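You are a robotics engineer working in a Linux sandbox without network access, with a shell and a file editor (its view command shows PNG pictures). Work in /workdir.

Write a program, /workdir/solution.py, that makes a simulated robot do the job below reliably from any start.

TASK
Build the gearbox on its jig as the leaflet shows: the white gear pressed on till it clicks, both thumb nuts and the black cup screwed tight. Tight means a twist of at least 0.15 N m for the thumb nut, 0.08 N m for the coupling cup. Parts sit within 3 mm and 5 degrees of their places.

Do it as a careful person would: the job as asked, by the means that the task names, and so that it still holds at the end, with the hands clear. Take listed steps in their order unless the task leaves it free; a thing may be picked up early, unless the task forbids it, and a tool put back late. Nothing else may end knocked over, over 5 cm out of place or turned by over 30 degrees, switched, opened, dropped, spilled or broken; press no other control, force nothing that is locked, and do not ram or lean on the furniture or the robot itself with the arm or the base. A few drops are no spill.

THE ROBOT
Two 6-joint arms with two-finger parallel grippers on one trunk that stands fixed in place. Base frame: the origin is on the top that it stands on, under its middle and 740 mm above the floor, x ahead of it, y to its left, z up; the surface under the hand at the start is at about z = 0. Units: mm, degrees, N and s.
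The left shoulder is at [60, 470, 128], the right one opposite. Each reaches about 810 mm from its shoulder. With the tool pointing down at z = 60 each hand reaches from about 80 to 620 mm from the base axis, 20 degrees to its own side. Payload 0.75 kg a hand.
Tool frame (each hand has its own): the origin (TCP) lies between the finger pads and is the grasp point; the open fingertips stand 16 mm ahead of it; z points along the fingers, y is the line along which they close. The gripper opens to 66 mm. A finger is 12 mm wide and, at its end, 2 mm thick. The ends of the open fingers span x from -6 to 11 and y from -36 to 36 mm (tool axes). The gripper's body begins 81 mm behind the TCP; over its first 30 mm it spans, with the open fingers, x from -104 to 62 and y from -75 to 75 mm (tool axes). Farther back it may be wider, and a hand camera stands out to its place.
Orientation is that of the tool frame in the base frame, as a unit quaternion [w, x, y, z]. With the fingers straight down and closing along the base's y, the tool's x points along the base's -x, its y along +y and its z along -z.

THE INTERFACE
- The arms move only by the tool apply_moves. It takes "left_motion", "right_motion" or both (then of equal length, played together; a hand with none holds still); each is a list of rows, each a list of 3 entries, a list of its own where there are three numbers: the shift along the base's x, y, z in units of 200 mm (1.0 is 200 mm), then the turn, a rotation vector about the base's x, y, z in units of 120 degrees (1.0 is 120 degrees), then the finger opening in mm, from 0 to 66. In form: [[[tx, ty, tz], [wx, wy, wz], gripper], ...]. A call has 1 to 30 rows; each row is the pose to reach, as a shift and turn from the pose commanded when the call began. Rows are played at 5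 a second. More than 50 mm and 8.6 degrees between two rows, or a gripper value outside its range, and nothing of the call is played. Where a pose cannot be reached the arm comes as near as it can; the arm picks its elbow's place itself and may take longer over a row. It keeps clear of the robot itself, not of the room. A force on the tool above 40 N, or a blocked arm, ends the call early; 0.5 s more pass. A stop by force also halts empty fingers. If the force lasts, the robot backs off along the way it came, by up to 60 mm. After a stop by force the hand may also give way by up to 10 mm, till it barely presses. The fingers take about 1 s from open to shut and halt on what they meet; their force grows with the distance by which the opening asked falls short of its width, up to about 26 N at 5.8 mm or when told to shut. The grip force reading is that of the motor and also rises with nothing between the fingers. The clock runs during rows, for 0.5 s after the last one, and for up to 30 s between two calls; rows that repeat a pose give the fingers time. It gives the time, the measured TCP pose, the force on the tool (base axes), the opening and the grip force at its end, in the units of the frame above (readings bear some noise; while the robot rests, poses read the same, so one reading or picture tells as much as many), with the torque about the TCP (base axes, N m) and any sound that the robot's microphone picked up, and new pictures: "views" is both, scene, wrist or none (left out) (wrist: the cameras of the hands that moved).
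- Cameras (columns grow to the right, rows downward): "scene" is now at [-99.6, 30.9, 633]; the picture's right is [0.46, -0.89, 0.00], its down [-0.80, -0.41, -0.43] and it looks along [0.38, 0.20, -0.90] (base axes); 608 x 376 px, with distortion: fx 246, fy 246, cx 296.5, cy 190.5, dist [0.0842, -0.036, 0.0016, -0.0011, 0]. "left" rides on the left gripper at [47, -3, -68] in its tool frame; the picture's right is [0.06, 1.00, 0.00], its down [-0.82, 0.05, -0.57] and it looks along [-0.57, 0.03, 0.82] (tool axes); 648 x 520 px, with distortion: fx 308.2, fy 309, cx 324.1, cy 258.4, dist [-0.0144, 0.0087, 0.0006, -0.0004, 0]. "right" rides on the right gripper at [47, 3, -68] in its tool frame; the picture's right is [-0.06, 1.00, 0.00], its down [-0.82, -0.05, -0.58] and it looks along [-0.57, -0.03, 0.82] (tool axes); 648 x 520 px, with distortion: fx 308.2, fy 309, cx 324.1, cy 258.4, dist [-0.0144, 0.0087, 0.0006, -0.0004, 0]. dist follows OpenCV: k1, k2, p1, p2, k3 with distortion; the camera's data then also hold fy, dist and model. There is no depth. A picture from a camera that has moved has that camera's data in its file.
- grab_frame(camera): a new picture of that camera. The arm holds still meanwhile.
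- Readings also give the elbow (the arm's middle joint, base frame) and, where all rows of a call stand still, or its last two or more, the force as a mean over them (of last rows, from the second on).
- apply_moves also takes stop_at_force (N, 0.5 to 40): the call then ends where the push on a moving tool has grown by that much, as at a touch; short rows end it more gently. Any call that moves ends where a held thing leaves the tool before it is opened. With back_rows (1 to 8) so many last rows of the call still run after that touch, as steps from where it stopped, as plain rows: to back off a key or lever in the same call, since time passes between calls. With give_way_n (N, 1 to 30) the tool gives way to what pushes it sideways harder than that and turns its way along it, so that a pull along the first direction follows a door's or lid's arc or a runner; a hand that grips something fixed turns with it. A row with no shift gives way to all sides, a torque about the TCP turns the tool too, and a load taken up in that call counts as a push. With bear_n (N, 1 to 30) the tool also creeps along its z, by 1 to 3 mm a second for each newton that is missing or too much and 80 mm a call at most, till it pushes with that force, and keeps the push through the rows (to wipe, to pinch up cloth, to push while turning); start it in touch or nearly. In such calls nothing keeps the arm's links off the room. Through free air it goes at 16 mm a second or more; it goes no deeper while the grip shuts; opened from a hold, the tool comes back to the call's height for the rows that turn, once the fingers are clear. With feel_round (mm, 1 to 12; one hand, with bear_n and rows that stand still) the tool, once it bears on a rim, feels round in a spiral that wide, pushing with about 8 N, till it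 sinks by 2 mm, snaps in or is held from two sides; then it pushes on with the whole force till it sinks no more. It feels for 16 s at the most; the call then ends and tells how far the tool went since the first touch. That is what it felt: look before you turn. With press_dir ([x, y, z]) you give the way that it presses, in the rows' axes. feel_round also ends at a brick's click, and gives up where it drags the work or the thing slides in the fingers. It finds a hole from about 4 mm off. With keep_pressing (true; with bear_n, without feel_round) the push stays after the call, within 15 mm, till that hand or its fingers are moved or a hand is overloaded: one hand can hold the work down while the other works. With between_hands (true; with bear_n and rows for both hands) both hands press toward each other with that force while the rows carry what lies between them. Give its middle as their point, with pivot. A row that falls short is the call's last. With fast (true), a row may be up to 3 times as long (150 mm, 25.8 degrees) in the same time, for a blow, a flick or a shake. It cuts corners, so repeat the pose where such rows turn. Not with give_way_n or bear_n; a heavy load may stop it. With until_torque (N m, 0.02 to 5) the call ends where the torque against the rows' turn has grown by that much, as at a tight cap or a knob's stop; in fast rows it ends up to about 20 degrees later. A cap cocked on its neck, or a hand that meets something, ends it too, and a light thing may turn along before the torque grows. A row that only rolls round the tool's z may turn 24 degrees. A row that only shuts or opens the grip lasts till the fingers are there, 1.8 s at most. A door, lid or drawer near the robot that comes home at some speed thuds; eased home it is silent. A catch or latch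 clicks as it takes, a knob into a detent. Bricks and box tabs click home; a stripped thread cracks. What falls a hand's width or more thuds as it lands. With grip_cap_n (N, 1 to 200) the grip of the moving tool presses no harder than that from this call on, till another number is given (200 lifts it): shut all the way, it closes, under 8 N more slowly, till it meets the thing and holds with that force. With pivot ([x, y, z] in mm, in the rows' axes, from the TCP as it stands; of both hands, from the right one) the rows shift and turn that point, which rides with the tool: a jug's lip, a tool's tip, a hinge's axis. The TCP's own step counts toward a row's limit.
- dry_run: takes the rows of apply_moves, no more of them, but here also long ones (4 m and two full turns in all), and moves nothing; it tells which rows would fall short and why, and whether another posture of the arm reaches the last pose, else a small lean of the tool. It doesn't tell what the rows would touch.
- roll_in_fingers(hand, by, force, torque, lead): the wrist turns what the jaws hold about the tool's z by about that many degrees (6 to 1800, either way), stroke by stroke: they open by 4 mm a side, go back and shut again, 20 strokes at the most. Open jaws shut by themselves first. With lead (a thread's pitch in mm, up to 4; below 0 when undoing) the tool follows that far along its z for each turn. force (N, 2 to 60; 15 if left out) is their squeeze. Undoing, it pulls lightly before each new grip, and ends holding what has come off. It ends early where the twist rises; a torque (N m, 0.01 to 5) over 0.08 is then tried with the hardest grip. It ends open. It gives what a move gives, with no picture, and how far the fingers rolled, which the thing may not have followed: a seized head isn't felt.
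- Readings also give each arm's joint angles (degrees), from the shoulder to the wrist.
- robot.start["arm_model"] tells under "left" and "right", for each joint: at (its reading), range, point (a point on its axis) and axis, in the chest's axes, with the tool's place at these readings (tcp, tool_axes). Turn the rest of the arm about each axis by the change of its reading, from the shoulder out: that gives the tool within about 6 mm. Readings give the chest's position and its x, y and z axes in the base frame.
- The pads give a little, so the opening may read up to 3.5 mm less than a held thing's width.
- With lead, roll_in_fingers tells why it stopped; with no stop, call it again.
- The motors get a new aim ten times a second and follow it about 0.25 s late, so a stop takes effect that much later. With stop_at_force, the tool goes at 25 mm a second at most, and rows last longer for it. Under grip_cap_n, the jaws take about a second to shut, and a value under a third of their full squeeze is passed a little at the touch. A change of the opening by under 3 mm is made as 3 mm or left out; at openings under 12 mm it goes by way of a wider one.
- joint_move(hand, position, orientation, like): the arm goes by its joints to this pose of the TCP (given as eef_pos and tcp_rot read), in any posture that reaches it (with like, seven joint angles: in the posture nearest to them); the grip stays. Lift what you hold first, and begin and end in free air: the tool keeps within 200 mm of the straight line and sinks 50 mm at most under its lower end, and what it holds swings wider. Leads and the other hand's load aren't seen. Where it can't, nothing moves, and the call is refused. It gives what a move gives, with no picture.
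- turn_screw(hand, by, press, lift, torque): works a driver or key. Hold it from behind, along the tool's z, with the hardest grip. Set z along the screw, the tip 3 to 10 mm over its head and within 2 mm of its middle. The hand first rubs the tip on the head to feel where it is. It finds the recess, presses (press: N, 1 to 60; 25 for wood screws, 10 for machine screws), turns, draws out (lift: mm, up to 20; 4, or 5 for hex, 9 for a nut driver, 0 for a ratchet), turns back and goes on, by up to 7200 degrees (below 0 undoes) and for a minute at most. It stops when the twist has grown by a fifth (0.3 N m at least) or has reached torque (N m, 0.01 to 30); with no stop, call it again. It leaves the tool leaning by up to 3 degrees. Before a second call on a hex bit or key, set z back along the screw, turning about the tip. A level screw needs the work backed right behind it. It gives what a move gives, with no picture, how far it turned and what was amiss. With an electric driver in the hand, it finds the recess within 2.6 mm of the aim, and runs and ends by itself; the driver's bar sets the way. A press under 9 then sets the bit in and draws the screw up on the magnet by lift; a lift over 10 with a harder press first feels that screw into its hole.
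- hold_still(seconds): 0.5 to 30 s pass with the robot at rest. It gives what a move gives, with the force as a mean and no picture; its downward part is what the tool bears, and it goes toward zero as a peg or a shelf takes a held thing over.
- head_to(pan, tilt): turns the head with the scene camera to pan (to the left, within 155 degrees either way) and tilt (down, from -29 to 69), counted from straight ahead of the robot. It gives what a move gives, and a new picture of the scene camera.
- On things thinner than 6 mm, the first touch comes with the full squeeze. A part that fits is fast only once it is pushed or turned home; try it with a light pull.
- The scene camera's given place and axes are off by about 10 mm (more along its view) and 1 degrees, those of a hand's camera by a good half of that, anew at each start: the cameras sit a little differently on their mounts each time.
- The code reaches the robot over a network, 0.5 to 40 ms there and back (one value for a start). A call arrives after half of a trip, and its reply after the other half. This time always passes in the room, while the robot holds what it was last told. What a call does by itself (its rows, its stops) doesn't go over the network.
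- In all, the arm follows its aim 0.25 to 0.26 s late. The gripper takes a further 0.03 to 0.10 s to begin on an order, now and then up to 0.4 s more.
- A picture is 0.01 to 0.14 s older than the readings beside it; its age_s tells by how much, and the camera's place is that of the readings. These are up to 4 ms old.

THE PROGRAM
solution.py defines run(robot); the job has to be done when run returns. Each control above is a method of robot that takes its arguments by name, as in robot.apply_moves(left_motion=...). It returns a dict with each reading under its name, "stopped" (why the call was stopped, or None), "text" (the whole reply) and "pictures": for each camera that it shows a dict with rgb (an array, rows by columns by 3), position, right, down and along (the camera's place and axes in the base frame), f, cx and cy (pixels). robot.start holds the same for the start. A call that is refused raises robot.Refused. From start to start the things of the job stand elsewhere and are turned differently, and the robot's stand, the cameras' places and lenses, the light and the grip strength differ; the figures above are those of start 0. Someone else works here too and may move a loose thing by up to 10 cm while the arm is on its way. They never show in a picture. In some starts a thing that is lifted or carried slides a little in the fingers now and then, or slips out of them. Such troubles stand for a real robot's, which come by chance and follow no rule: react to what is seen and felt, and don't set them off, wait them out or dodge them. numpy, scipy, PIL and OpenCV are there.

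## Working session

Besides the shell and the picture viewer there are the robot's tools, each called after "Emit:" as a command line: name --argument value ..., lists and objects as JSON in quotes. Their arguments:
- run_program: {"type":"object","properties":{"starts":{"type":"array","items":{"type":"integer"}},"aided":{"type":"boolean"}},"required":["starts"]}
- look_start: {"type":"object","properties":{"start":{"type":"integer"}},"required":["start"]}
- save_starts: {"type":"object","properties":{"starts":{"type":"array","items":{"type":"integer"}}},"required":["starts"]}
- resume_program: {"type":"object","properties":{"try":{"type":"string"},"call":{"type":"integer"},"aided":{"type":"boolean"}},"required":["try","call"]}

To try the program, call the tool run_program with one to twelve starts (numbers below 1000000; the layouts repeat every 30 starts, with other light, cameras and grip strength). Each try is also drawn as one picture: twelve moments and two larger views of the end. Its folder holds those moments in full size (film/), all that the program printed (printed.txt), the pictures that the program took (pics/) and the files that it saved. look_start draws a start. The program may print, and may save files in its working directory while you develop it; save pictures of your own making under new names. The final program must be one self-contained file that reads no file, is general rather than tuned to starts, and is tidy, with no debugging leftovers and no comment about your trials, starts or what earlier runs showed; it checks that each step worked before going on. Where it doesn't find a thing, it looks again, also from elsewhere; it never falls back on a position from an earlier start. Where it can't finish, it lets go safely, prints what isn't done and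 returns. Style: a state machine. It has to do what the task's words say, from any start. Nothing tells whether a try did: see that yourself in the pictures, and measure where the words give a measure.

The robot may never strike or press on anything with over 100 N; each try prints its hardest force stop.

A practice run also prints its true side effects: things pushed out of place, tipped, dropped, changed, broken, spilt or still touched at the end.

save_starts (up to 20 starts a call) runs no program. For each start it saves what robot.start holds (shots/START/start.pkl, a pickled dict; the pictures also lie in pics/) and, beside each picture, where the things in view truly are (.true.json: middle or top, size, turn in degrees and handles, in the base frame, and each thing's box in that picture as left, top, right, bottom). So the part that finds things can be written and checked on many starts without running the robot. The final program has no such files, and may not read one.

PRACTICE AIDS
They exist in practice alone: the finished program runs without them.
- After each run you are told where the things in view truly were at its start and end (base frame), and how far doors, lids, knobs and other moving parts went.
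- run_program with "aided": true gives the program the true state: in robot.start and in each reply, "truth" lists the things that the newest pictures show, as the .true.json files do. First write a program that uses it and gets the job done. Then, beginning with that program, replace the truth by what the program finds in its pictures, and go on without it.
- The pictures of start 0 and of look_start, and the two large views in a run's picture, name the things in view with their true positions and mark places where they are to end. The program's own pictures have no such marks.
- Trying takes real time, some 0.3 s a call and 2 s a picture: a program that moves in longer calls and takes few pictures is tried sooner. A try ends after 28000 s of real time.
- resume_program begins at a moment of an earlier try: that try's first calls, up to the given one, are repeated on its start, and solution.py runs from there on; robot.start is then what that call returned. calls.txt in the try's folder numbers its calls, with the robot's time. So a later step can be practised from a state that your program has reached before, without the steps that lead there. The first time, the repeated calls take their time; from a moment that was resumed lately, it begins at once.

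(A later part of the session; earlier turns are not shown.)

View /workdir/v/a.png

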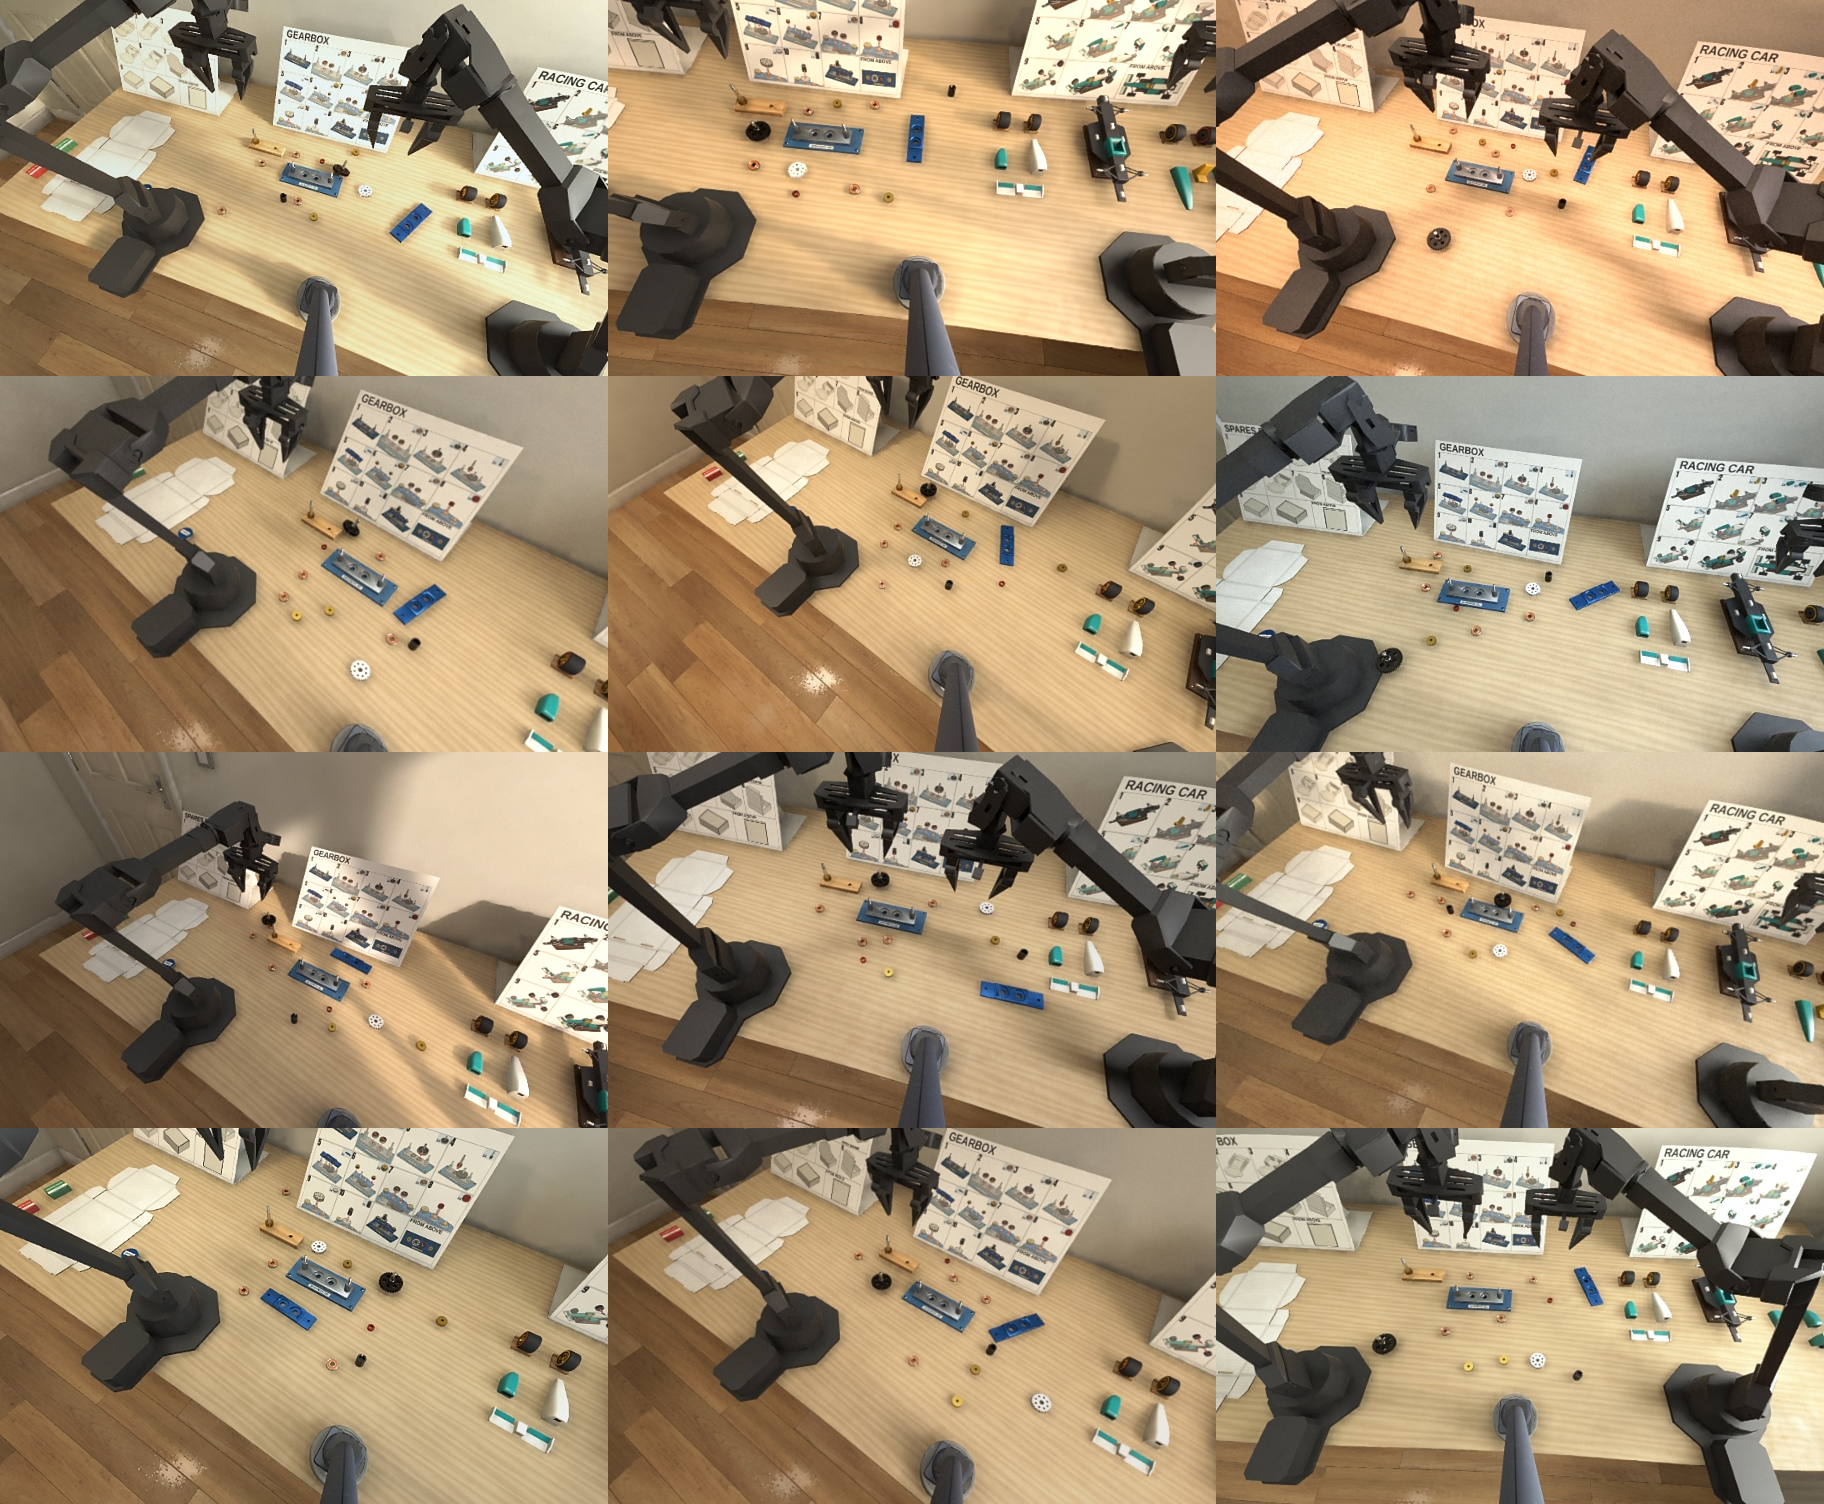

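```bash
cd /workdir && mkdir -p dev && cat > dev/base0.py <<'E'
import numpy as np, pickle, cv2, time
from scipy.spatial.transform import Rotation as Rot
def q2R(q): return Rot.from_quat([q[1],q[2],q[3],q[0]]).as_matrix()
def rv(v): return Rot.from_rotvec(np.radians(v)).as_matrix()
def tovec(R): return np.degrees(Rot.from_matrix(R).as_rotvec())
DOWN=np.diag([-1.,1,-1])
class Arm:
    def __init__(s,robot,side):
        s.r=robot;s.side=side;s.last=robot.start
        s.p=np.array(robot.start[side+'_eef_pos']);s.R=q2R(robot.start[side+'_tcp_rot']);s.g=66
    def pos(s): return np.array(s.last[s.side+'_eef_pos'])
    def rot(s): return q2R(s.last[s.side+'_tcp_rot'])
    def go(s,p=None,R=None,g=None,step=40,hold=0,**kw):
        p=s.p if p is None else np.array(p,float);R=s.R if R is None else R;g=s.g if g is None else g
        d=p-s.p;w=tovec(R@s.R.T)
        n=int(max(1,np.ceil(np.linalg.norm(d)/step),np.ceil(np.linalg.norm(w)/8)))
        rows=[[list(d*k/n/200),list(w*k/n/120),g] for k in range(1,n+1)]
        rows+=[rows[-1]]*hold
        s.last=s.r.apply_moves(**{s.side+'_motion':rows},**kw)
        s.p=p;s.R=R;s.g=g
        return s.last
E
cat dev/base0.py > solution.py; cat >> solution.py <<'E'
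def run(robot):
    print([a for a in dir(robot)])
    print(robot.start.keys())
    print(robot.start.get('truth'))
    L=Arm(robot,'left')
    r=L.go([470,240,230],rv([0,-25,0])@DOWN,views='wrist');print(r['text']);print(r.keys());print(r.get('truth'))
    r=L.go([530,310,230],views='wrist');print(r['text'])
    r=L.go([530,170,230],views='wrist');print(r['text'])
    r=L.go([490,170,130],views='wrist');print(r['text'])
    r=L.go([490,310,130],views='wrist');print(r['text'])
    r=L.go([400,230,160],DOWN,views='wrist');print(r['text'])
    r=L.go([360,220,90],DOWN,views='both');print(r['text'])
    r=L.go([300,220,70],rv([0,-25,0])@DOWN,views='wrist');print(r['text'])
    r=L.go([300,220,140],DOWN)
    r=L.go([360,445,100],rv([0,-15,0])@DOWN,views='wrist');print(r['text'])
    r=L.go([194,297,100],DOWN,views='wrist');print(r['text'])
    r=L.go([230,100,50],DOWN,views='wrist');print(r['text'])
    r=L.go([210,-70,70],DOWN,views='both');print(r['text'])
    r=robot.dry_run(left_motion=[[[0,-1,0],[0,0,0],66]]);print(r)
E
```

```text
(no output)
```

Emit:
run_program --starts '[0]' --aided true

```text
start 0: the program ran to its end; ended at 19 s after 14 calls; force stops 0; side effects: none; picture: runs/004_start0/film.png
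truly, at the start (base frame, mm): sealed bearing middle [465.0, 271.0, 4.0], turned 163.0 degrees; sealed bearing middle [279.0, 496.0, 4.0], turned -120.0 degrees; sealed bearing middle [282.0, 46.0, 4.0], turned -81.0 degrees; sealed bearing middle [384.0, 72.0, 4.0], turned -101.0 degrees; input shaft middle [410.0, 445.0, 43.0], turned -90.0 degrees; geared output shaft middle [194.0, 297.0, 29.0], turned -163.0 degrees; bearing bridge middle [172.0, -83.0, 6.0], turned -98.0 degrees; gear spacer middle [248.0, 147.0, 4.0], turned 73.0 degrees; thumb nut middle [200.0, 369.0, 7.0], turned 26.0 degrees; thumb nut middle [337.0, 355.0, 7.0], turned 131.0 degrees; drive gear middle [217.0, 80.0, 5.0], turned -170.0 degrees; coupling cup middle [239.0, -55.0, 14.0], turned -79.0 degrees; yellow-ringed slick tyre middle [425.0, -306.0, 24.0], turned -90.0 degrees; car leaflet middle [626.0, -470.0, 133.0], turned -90.0 degrees; engine cowl middle [335.0, -310.0, 18.0], turned -90.0 degrees; red-ringed slick tyre middle [425.0, -230.0, 24.0], turned -90.0 degrees
truly, at the end (base frame, mm): sealed bearing middle [465.0, 271.0, 4.0], turned 163.0 degrees; sealed bearing middle [282.0, 46.0, 4.0], turned -81.0 degrees; sealed bearing middle [384.0, 72.0, 4.0], turned -101.0 degrees; geared output shaft middle [194.0, 297.0, 29.0], turned -163.0 degrees; bearing bridge middle [172.0, -83.0, 6.0], turned -98.0 degrees; gear spacer middle [248.0, 147.0, 4.0], turned 73.0 degrees; thumb nut middle [200.0, 369.0, 7.0], turned 26.0 degrees; drive gear middle [217.0, 80.0, 5.0], turned -170.0 degrees; coupling cup middle [239.0, -55.0, 14.0], turned -79.0 degrees; left side pod middle [321.0, -225.0, 12.0], turned -90.0 degrees; front aerofoil middle [239.0, -265.0, 8.0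], turned -90.0 degrees; yellow-ringed slick tyre middle [425.0, -306.0, 24.0], turned -90.0 degrees; car leaflet middle [626.0, -470.0, 133.0], turned -90.0 degrees; engine cowl middle [335.0, -310.0, 18.0], turned -90.0 degrees; red-ringed slick tyre middle [425.0, -230.0, 24.0], turned -90.0 degrees
.0, 0.0, 1.0]]
head pan, tilt: [27.1, 64.5]
{'stopped': None, 'text': 'left hand would fall short: row 1 (row 1: the arm is stretched; short by 168.0 mm and 0.0 degrees; no clear posture reaches the last pose from here)', 'left hand would fall short': 'row 1 (row 1: the arm is stretched; short by 168.0 mm and 0.0 degrees; no clear posture reaches the last pose from here)', 'truth': [{'name': 'sealed bearing', 'centre': [465.0, 271.0, 4.0], 'size': [26.0, 26.0, 8.0], 'yaw': 163.0, 'tilt': 0, 'foot_top_z': [0.0, 8.0]}, {'name': 'sealed bearing', 'centre': [282.0, 46.0, 4.0], 'size': [26.0, 26.0, 8.0], 'yaw': -81.0, 'tilt': 0, 'foot_top_z': [0.0, 8.0]}, {'name': 'sealed bearing', 'centre': [384.0, 72.0, 4.0], 'size': [26.0, 26.0, 8.0], 'yaw': -101.0, 'tilt': 0, 'foot_top_z': [0.0, 8.0]}, {'name': 'geared output shaft', 'centre': [194.0, 297.0, 29.0], 'size': [54.0, 54.0, 57.0], 'yaw': -163.0, 'tilt': 0, 'foot_top_z': [0.0, 57.0]}, {'name': 'bearing bridge', 'centre': [172.0, -83.0, 6.0], 'size': [144.0, 38.0, 12.0], 'yaw': -98.0, 'tilt': 0, 'foot_top_z': [0.0, 12.0]}, {'name': 'gear spacer', 'centre': [248.0, 147.0, 4.0], 'size': [16.0, 16.0, 8.0], 'yaw': 73.0, 'tilt': 0, 'foot_top_z': [0.0, 8.0]}, {'name': 'thumb nut', 'centre': [200.0, 369.0, 7.0], 'size': [23.0, 23.0, 13.0], 'yaw': 26.0, 'tilt': 0, 'foot_top_z': [0.0, 13.0]}, {'name': 'drive gear', 'centre': [217.0, 80.0, 5.0], 'size': [41.0, 41.0, 9.0], 'yaw': -170.0, 'tilt': 0, 'foot_top_z': [0.0, 9.0]}, {'name': 'coupling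 cup', 'centre': [239.0, -55.0, 14.0], 'size': [19.0, 19.0, 28.0], 'yaw': -79.0, 'tilt': 0, 'foot_top_z': [0.0, 28.0]}, {'name': 'left side pod', 'centre': [321.0, -225.0, 12.0], 'size': [26.0, 57.0, 23.0], 'yaw': -90.0, 'tilt': 0, 'foot_top_z': [0.0, 23.0]}, {'name': 'front aerofoil', 'centre': [239.0, -265.0, 8.0], 'size': [105.0, 29.0, 15.0], 'yaw': -90.0, 'tilt': 0, 'foot_top_z': [0.0, 15.0]}, {'name': 'yellow-ringed slick tyre', 'centre': [425.0, -306.0, 24.0], 'size': [42.0, 42.0, 20.0], 'yaw': -90.0, 'tilt': 88, 'foot_top_z': [3.0, 45.0]}, {'name': 'car leaflet', 'centre': [626.0, -470.0, 133.0], 'size': [420.0, 193.0, 265.0], 'yaw': -90.0, 'tilt': 0, 'foot_top_z': [0.0, 265.0]}, {'name': 'engine cowl', 'centre': [335.0, -310.0, 18.0], 'size': [29.0, 101.0, 35.0], 'yaw': -90.0, 'tilt': 0, 'foot_top_z': [0.0, 35.0]}, {'name': 'red-ringed slick tyre', 'centre': [425.0, -230.0, 24.0], 'size': [42.0, 42.0, 26.0], 'yaw': -90.0, 'tilt': 90, 'foot_top_z': [3.0, 45.0]}], 'pictures': {}}
```

```bash
cd /workdir && ls runs/004_start0 runs/004_start0/pics; cat runs/004_start0/calls.txt | cut -c1-200; grep -v "^right\|^chest\|^head" runs/004_start0/printed.txt | cut -c1-600 | head -60; python3 -c "
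import cv2,glob,numpy as np
f=sorted(glob.glob('runs/004_start0/pics/*left.png'));print(f)
"
```

```text
runs/004_start0:
calls.txt
film
film.png
pics
printed.txt
solution.py

runs/004_start0/pics:
000_left.json
000_left.png
000_right.json
000_right.png
000_scene.json
000_scene.png
001_left.json
001_left.png
002_left.json
002_left.png
003_left.json
003_left.png
004_left.json
004_left.png
006_left.json
006_left.png
007_left.json
007_left.png
008_left.json
008_left.png
008_scene.json
008_scene.png
009_left.json
009_left.png
011_left.json
011_left.png
012_left.json
012_left.png
014_left.json
014_left.png
015_left.json
015_left.png
015_scene.json
015_scene.png
1 1.8 s apply_moves
2 2.9 s apply_moves
3 4.2 s apply_moves
4 5.3 s apply_moves
5 6.7 s apply_moves
6 8.0 s apply_moves
7 9.1 s apply_moves
8 10.7 s apply_moves
9 12.0 s apply_moves
10 13.7 s apply_moves
11 15.4 s apply_moves
12 17.2 s apply_moves
13 18.7 s apply_moves
14 18.7 s dry_run
['Refused', '__class__', '__delattr__', '__dict__', '__dir__', '__doc__', '__eq__', '__firstlineno__', '__format__', '__ge__', '__getattr__', '__getattribute__', '__getstate__', '__gt__', '__hash__', '__init__', '__init_subclass__', '__le__', '__lt__', '__module__', '__ne__', '__new__', '__reduce__', '__reduce_ex__', '__repr__', '__setattr__', '__sizeof__', '__static_attributes__', '__str__', '__subclasshook__', '__weakref__', '_answer', '_n', 'start']
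dict_keys(['stopped', 'text', 'time', 'left_eef_pos', 'left_tcp_rot', 'left_wrist_force', 'left_moment', 'left_finger_gap', 'left_finger_force', 'left_joint angles', 'left_elbow', 'right_eef_pos', 'right_tcp_rot', 'right_wrist_force', 'right_moment', 'right_finger_gap', 'right_finger_force', 'right_joint angles', 'right_elbow', 'chest position', 'chest axes', 'head pan, tilt', 'truth', 'pictures', 'arm_model'])
[{'name': 'sealed bearing', 'centre': [465.0, 271.0, 4.0], 'size': [26.0, 26.0, 8.0], 'yaw': 163.0, 'tilt': 0, 'foot_top_z': [0.0, 8.0]}, {'name': 'sealed bearing', 'centre': [279.0, 496.0, 4.0], 'size': [26.0, 26.0, 8.0], 'yaw': -120.0, 'tilt': 0, 'foot_top_z': [0.0, 8.0]}, {'name': 'sealed bearing', 'centre': [282.0, 46.0, 4.0], 'size': [26.0, 26.0, 8.0], 'yaw': -81.0, 'tilt': 0, 'foot_top_z': [0.0, 8.0]}, {'name': 'sealed bearing', 'centre': [384.0, 72.0, 4.0], 'size': [26.0, 26.0, 8.0], 'yaw': -101.0, 'tilt': 0, 'foot_top_z': [0.0, 8.0]}, {'name': 'input shaft', 'centre': [410.0, 445.0, 43
time: 1.8
left_eef_pos: [464.5, 240.1, 226.2]
left_tcp_rot: [0.21, 0.001, 0.978, -0.001]
left_wrist_force: [-7.6, 5.2, -3.2]
left_moment: [-0.04, 0.22, -0.02]
left_finger_gap: 66.0
left_finger_force: 0.1
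left_joint angles: [35.4, 7.1, 0.0, 84.8, -14.7, 68.6, 38.3]
left_elbow: [138.0, 414.0, 418.0]
left joints allow a turn about the tool's z of: [210.0, -130.0]
dict_keys(['stopped', 'text', 'time', 'left_eef_pos', 'left_tcp_rot', 'left_wrist_force', 'left_moment', 'left_finger_gap', 'left_finger_force', 'left_joint angles', 'left_elbow', 'right_eef_pos', 'right_tcp_rot', 'right_wrist_force', 'right_moment', 'right_finger_gap', 'right_finger_force', 'right_joint angles', 'right_elbow', "left joints allow a turn about the tool's z of", 'chest position', 'chest axes', 'head pan, tilt', 'truth', 'pictures'])
[{'name': 'sealed bearing', 'centre': [465.0, 271.0, 4.0], 'size': [26.0, 26.0, 8.0], 'yaw': 163.0, 'tilt': 0, 'foot_top_z': [0.0, 8.0]}, {'name': 'sealed bearing', 'centre': [279.0, 496.0, 4.0], 'size': [26.0, 26.0, 8.0], 'yaw': -120.0, 'tilt': 0, 'foot_top_z': [0.0, 8.0]}, {'name': 'sealed bearing', 'centre': [282.0, 46.0, 4.0], 'size': [26.0, 26.0, 8.0], 'yaw': -81.0, 'tilt': 0, 'foot_top_z': [0.0, 8.0]}, {'name': 'sealed bearing', 'centre': [384.0, 72.0, 4.0], 'size': [26.0, 26.0, 8.0], 'yaw': -101.0, 'tilt': 0, 'foot_top_z': [0.0, 8.0]}, {'name': 'input shaft', 'centre': [410.0, 445.0, 43
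time: 2.9
left_eef_pos: [526.1, 311.4, 224.6]
left_tcp_rot: [0.211, -0.002, 0.977, 0.001]
left_wrist_force: [-11.5, 5.0, -3.5]
left_moment: [0.19, 0.24, 0.11]
left_finger_gap: 66.0
left_finger_force: 0.1
left_joint angles: [22.5, 10.9, 0.0, 80.0, -10.1, 66.8, 24.8]
left_elbow: [165.9, 426.1, 411.1]
left joints allow a turn about the tool's z of: [200.0, -150.0]
time: 4.2
left_eef_pos: [527.1, 168.5, 223.2]
left_tcp_rot: [0.212, 0.005, 0.977, -0.001]
left_wrist_force: [-12.9, 10.7, -5.6]
left_moment: [-0.19, -0.03, -0.08]
left_finger_gap: 66.0
left_finger_force: 0.0
left_joint angles: [38.1, 27.3, 0.0, 55.5, -15.0, 77.8, 38.1]
left_elbow: [210.2, 352.9, 367.0]
left joints allow a turn about the tool's z of: [210.0, -130.0]
time: 5.3
left_eef_pos: [488.4, 168.1, 116.3]
left_tcp_rot: [0.205, 0.002, 0.979, 0.007]
left_wrist_force: [12.7, -11.0, -0.2]
left_moment: [0.01, 0.19, 0.07]
left_finger_gap: 66.0
left_finger_force: 0.0
left_joint angles: [41.2, 23.4, 0.0, 82.3, -18.9, 58.0, 48.6]
left_elbow: [191.0, 356.0, 380.3]
left joints allow a turn about the tool's z of: [220.0, -120.0]
time: 6.7
left_eef_pos: [488.7, 310.4, 122.1]
left_tcp_rot: [0.209, -0.001, 0.978, 0.003]
left_wrist_force: [11.9, -6.2, 0.5]
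left_moment: [0.19, 0.15, 0.05]
left_finger_gap: 66.0
left_finger_force: 0.0
left_joint angles: [24.8, 8.7, 0.0, 103.0, -13.9, 47.3, 32.4]
left_elbow: [155.0, 426.0, 415.9]
left joints allow a turn about the tool's z of: [200.0, -140.0]
time: 8.0
left_eef_pos: [397.4, 234.1, 159.3]
left_tcp_rot: [0.002, 0.003, 1.0, 0.003]
left_wrist_force: [-9.4, 6.5, -2.6]
left_moment: [0.03, -0.16, -0.06]
['runs/004_start0/pics/000_left.png', 'runs/004_start0/pics/001_left.png', 'runs/004_start0/pics/002_left.png', 'runs/004_start0/pics/003_left.png', 'runs/004_start0/pics/004_left.png', 'runs/004_start0/pics/006_left.png', 'runs/004_start0/pics/007_left.png', 'runs/004_start0/pics/008_left.png', 'runs/004_start0/pics/009_left.png', 'runs/004_start0/pics/011_left.png', 'runs/004_start0/pics/012_left.png', 'runs/004_start0/pics/014_left.png', 'runs/004_start0/pics/015_left.png']
```

View /workdir/runs/004_start0/film.png

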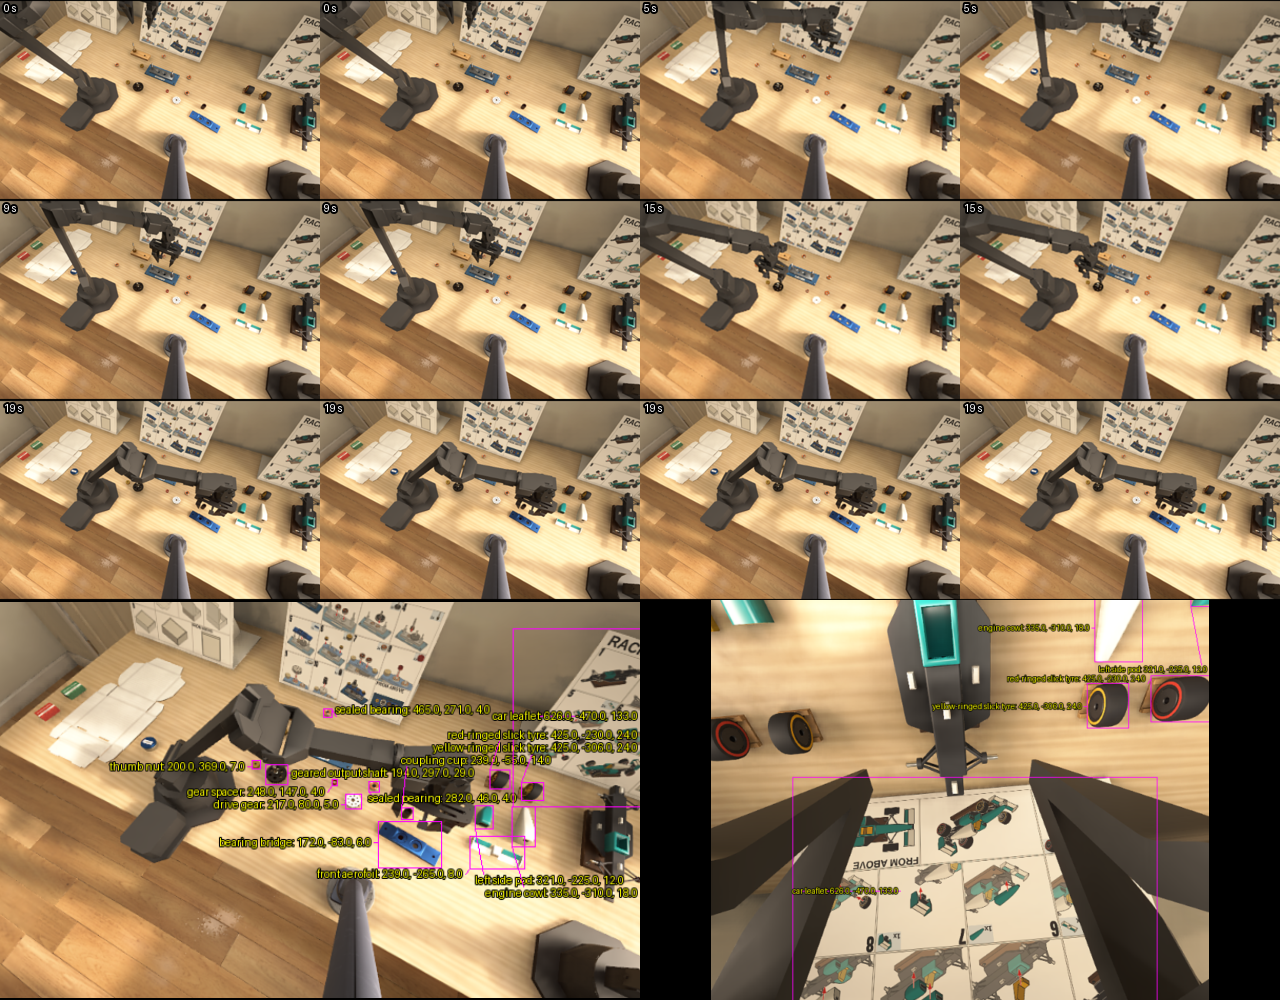

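```bash
cd /workdir && cat > dev/mont.py <<'E'
import sys,cv2,numpy as np
def mont(ims,cols,out='v/a.png',labels=None):
    h=max(i.shape[0] for i in ims);w=max(i.shape[1] for i in ims)
    rows=-(-len(ims)//cols);g=np.zeros((rows*h,cols*w,3),np.uint8)
    for k,i in enumerate(ims):
        if i.ndim==2:i=cv2.cvtColor(i,cv2.COLOR_GRAY2BGR)
        g[k//cols*h:k//cols*h+i.shape[0],k%cols*w:k%cols*w+i.shape[1]]=i
        if labels: 
            cv2.putText(g,str(labels[k]),(k%cols*w+3,k//cols*h+14),0,.45,(0,0,0),3);cv2.putText(g,str(labels[k]),(k%cols*w+3,k//cols*h+14),0,.45,(0,255,255),1)
    cv2.imwrite(out,g)
if __name__=='__main__':
    import argparse,os
    a=argparse.ArgumentParser();a.add_argument('f',nargs='+');a.add_argument('-c',type=int,default=2);a.add_argument('-r',action='store_true');a.add_argument('-s',type=float,default=1);a.add_argument('-b',default=None);a.add_argument('-o',default='v/a.png')
    a=a.parse_args();ims=[]
    for f in a.f:
        i=cv2.imread(f)
        if a.b: x0,y0,x1,y1=map(int,a.b.split(','));i=i[y0:y1,x0:x1]
        if a.r:i=i[::-1,::-1]
        ims.append(cv2.resize(i,None,fx=a.s,fy=a.s,interpolation=cv2.INTER_CUBIC if a.s>1 else cv2.INTER_AREA))
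    mont(ims,a.c,a.o,[os.path.basename(f)[:-4] for f in a.f])
E
P=runs/004_start0/pics; python3 dev/mont.py -r -s 1.4 $P/002_left.png $P/003_left.png $P/006_left.png $P/004_left.png; python3 dev/mont.py -c 3 -o v/b.png $P/008_left.png $P/009_left.png $P/011_left.png $P/012_left.png $P/014_left.png $P/015_left.png
```

```text
(no output)
```

View /workdir/v/a.png

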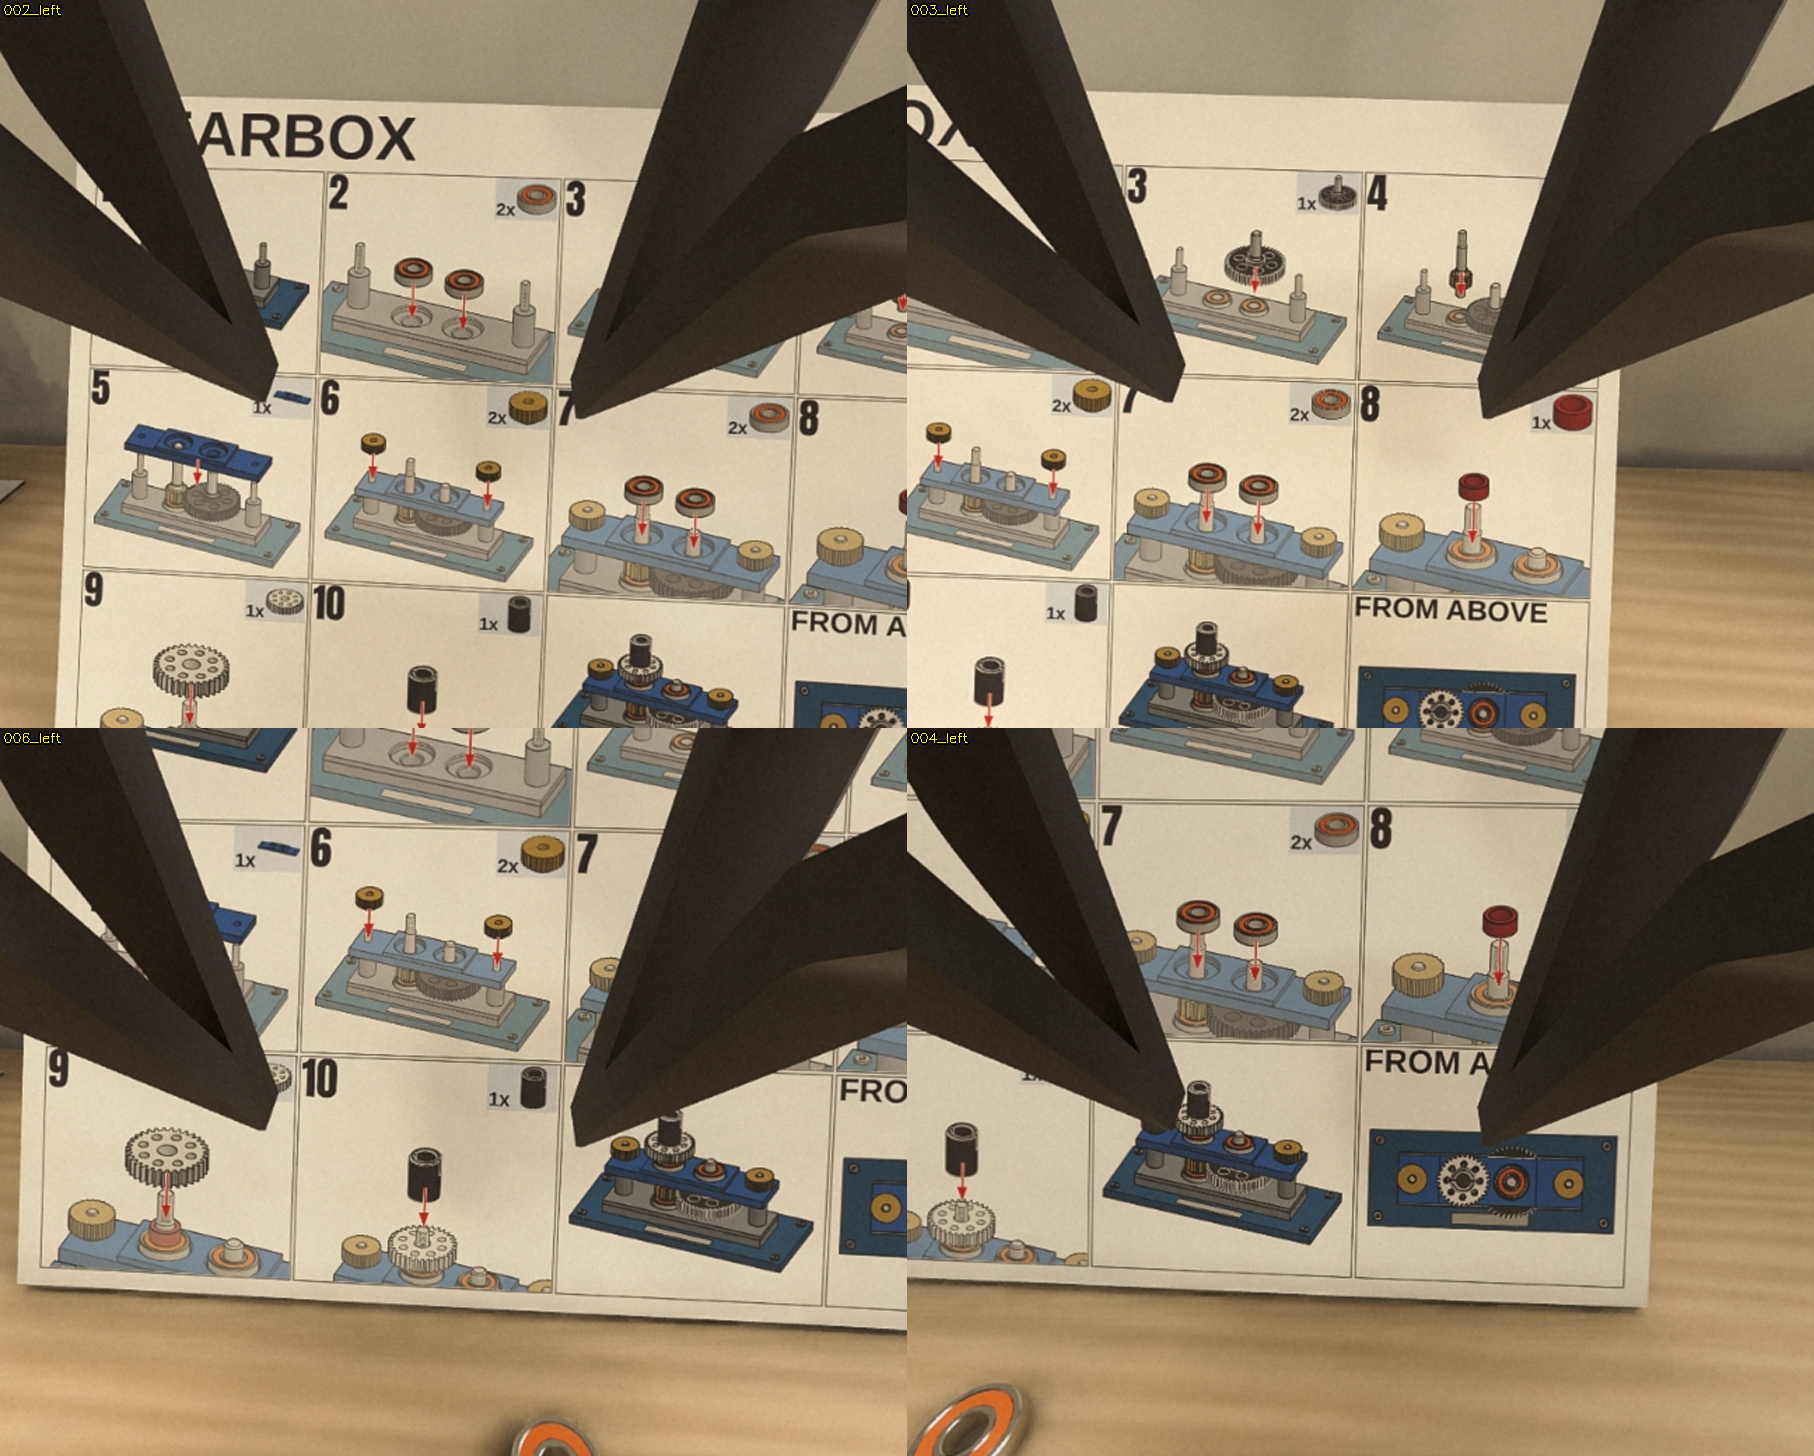

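View /workdir/v/b.png

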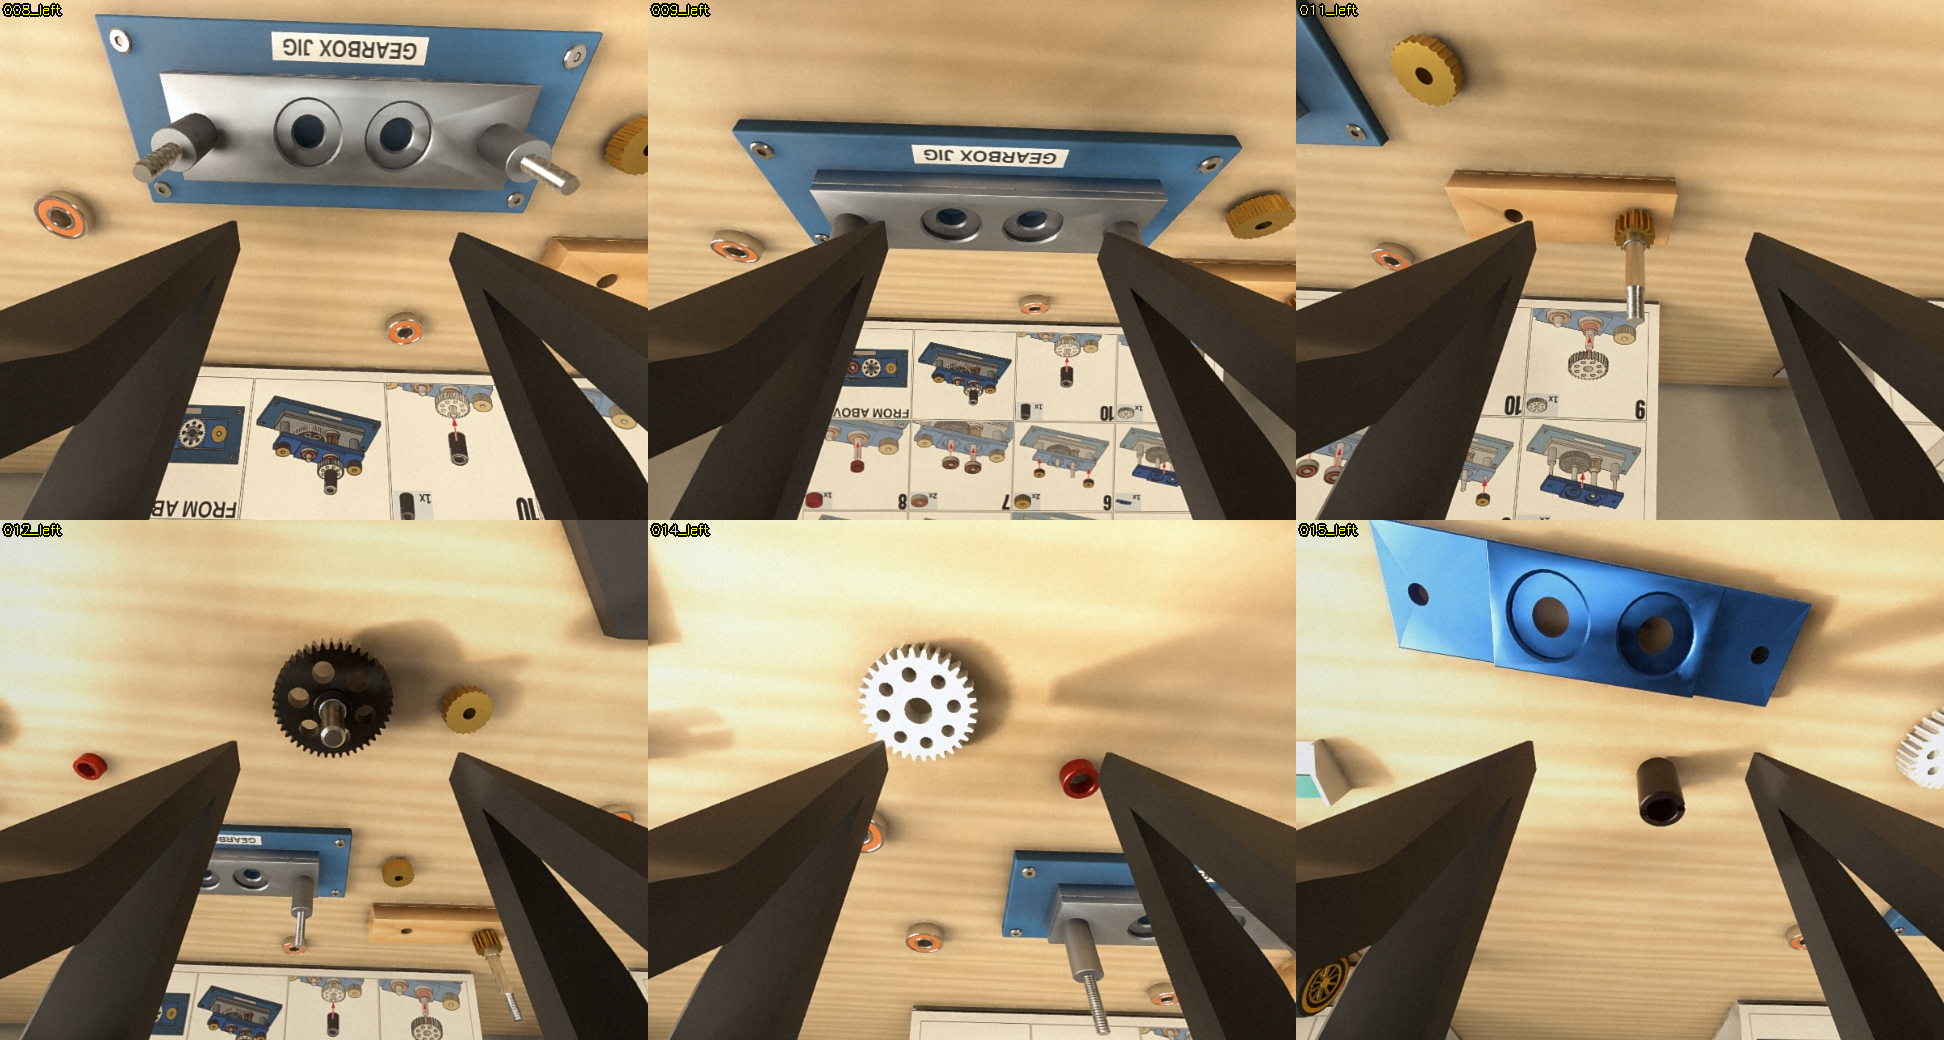

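```bash
cd /workdir && cat dev/base0.py > solution.py; cat >> solution.py <<'E'
def run(robot):
    L=Arm(robot,'left'); log=[]
    def rec(r,tag=''):
        d={k:v for k,v in r.items() if k not in('text',)}
        d['cmd']=(L.p.copy(),L.R.copy(),L.g);d['tag']=tag;log.append(d)
    rec(robot.start,'start')
    s=[t for t in robot.start['truth'] if t['name']=='input shaft'][0]['centre']
    J=np.array([s[0]-70,s[1]-225,0.])
    rng=np.random.default_rng(1)
    t0=time.time()
    L.go(J+[0,0,200],DOWN)
    for yaw in [0,0,0,-30,-60,-90,-90,-120,-150,-180,-180,-120,-60,0,30,60,90,90,45,0,0,0]:
        R=rv([0,0,yaw])@rv([rng.uniform(-10,10),rng.uniform(-20,15),0])@DOWN
        c=J+[rng.uniform(-15,15),rng.uniform(-20,20),20]
        dist=rng.uniform(160,230)
        p=c-R@(np.array([47,0,-68])+dist*np.array([-.25,0,.97]))
        rec(L.go(p,R,hold=2,views='wrist'),'jig')
    L.go([200,200,110],rv([0,25,0])@DOWN)
    for g in [66,45,26,15,0]:
        rec(L.go(g=g,hold=4,views='wrist'),'fing')
    print(time.time()-t0)
    pickle.dump(log,open('log.pkl','wb'))
E
```

```text
(no output)
```

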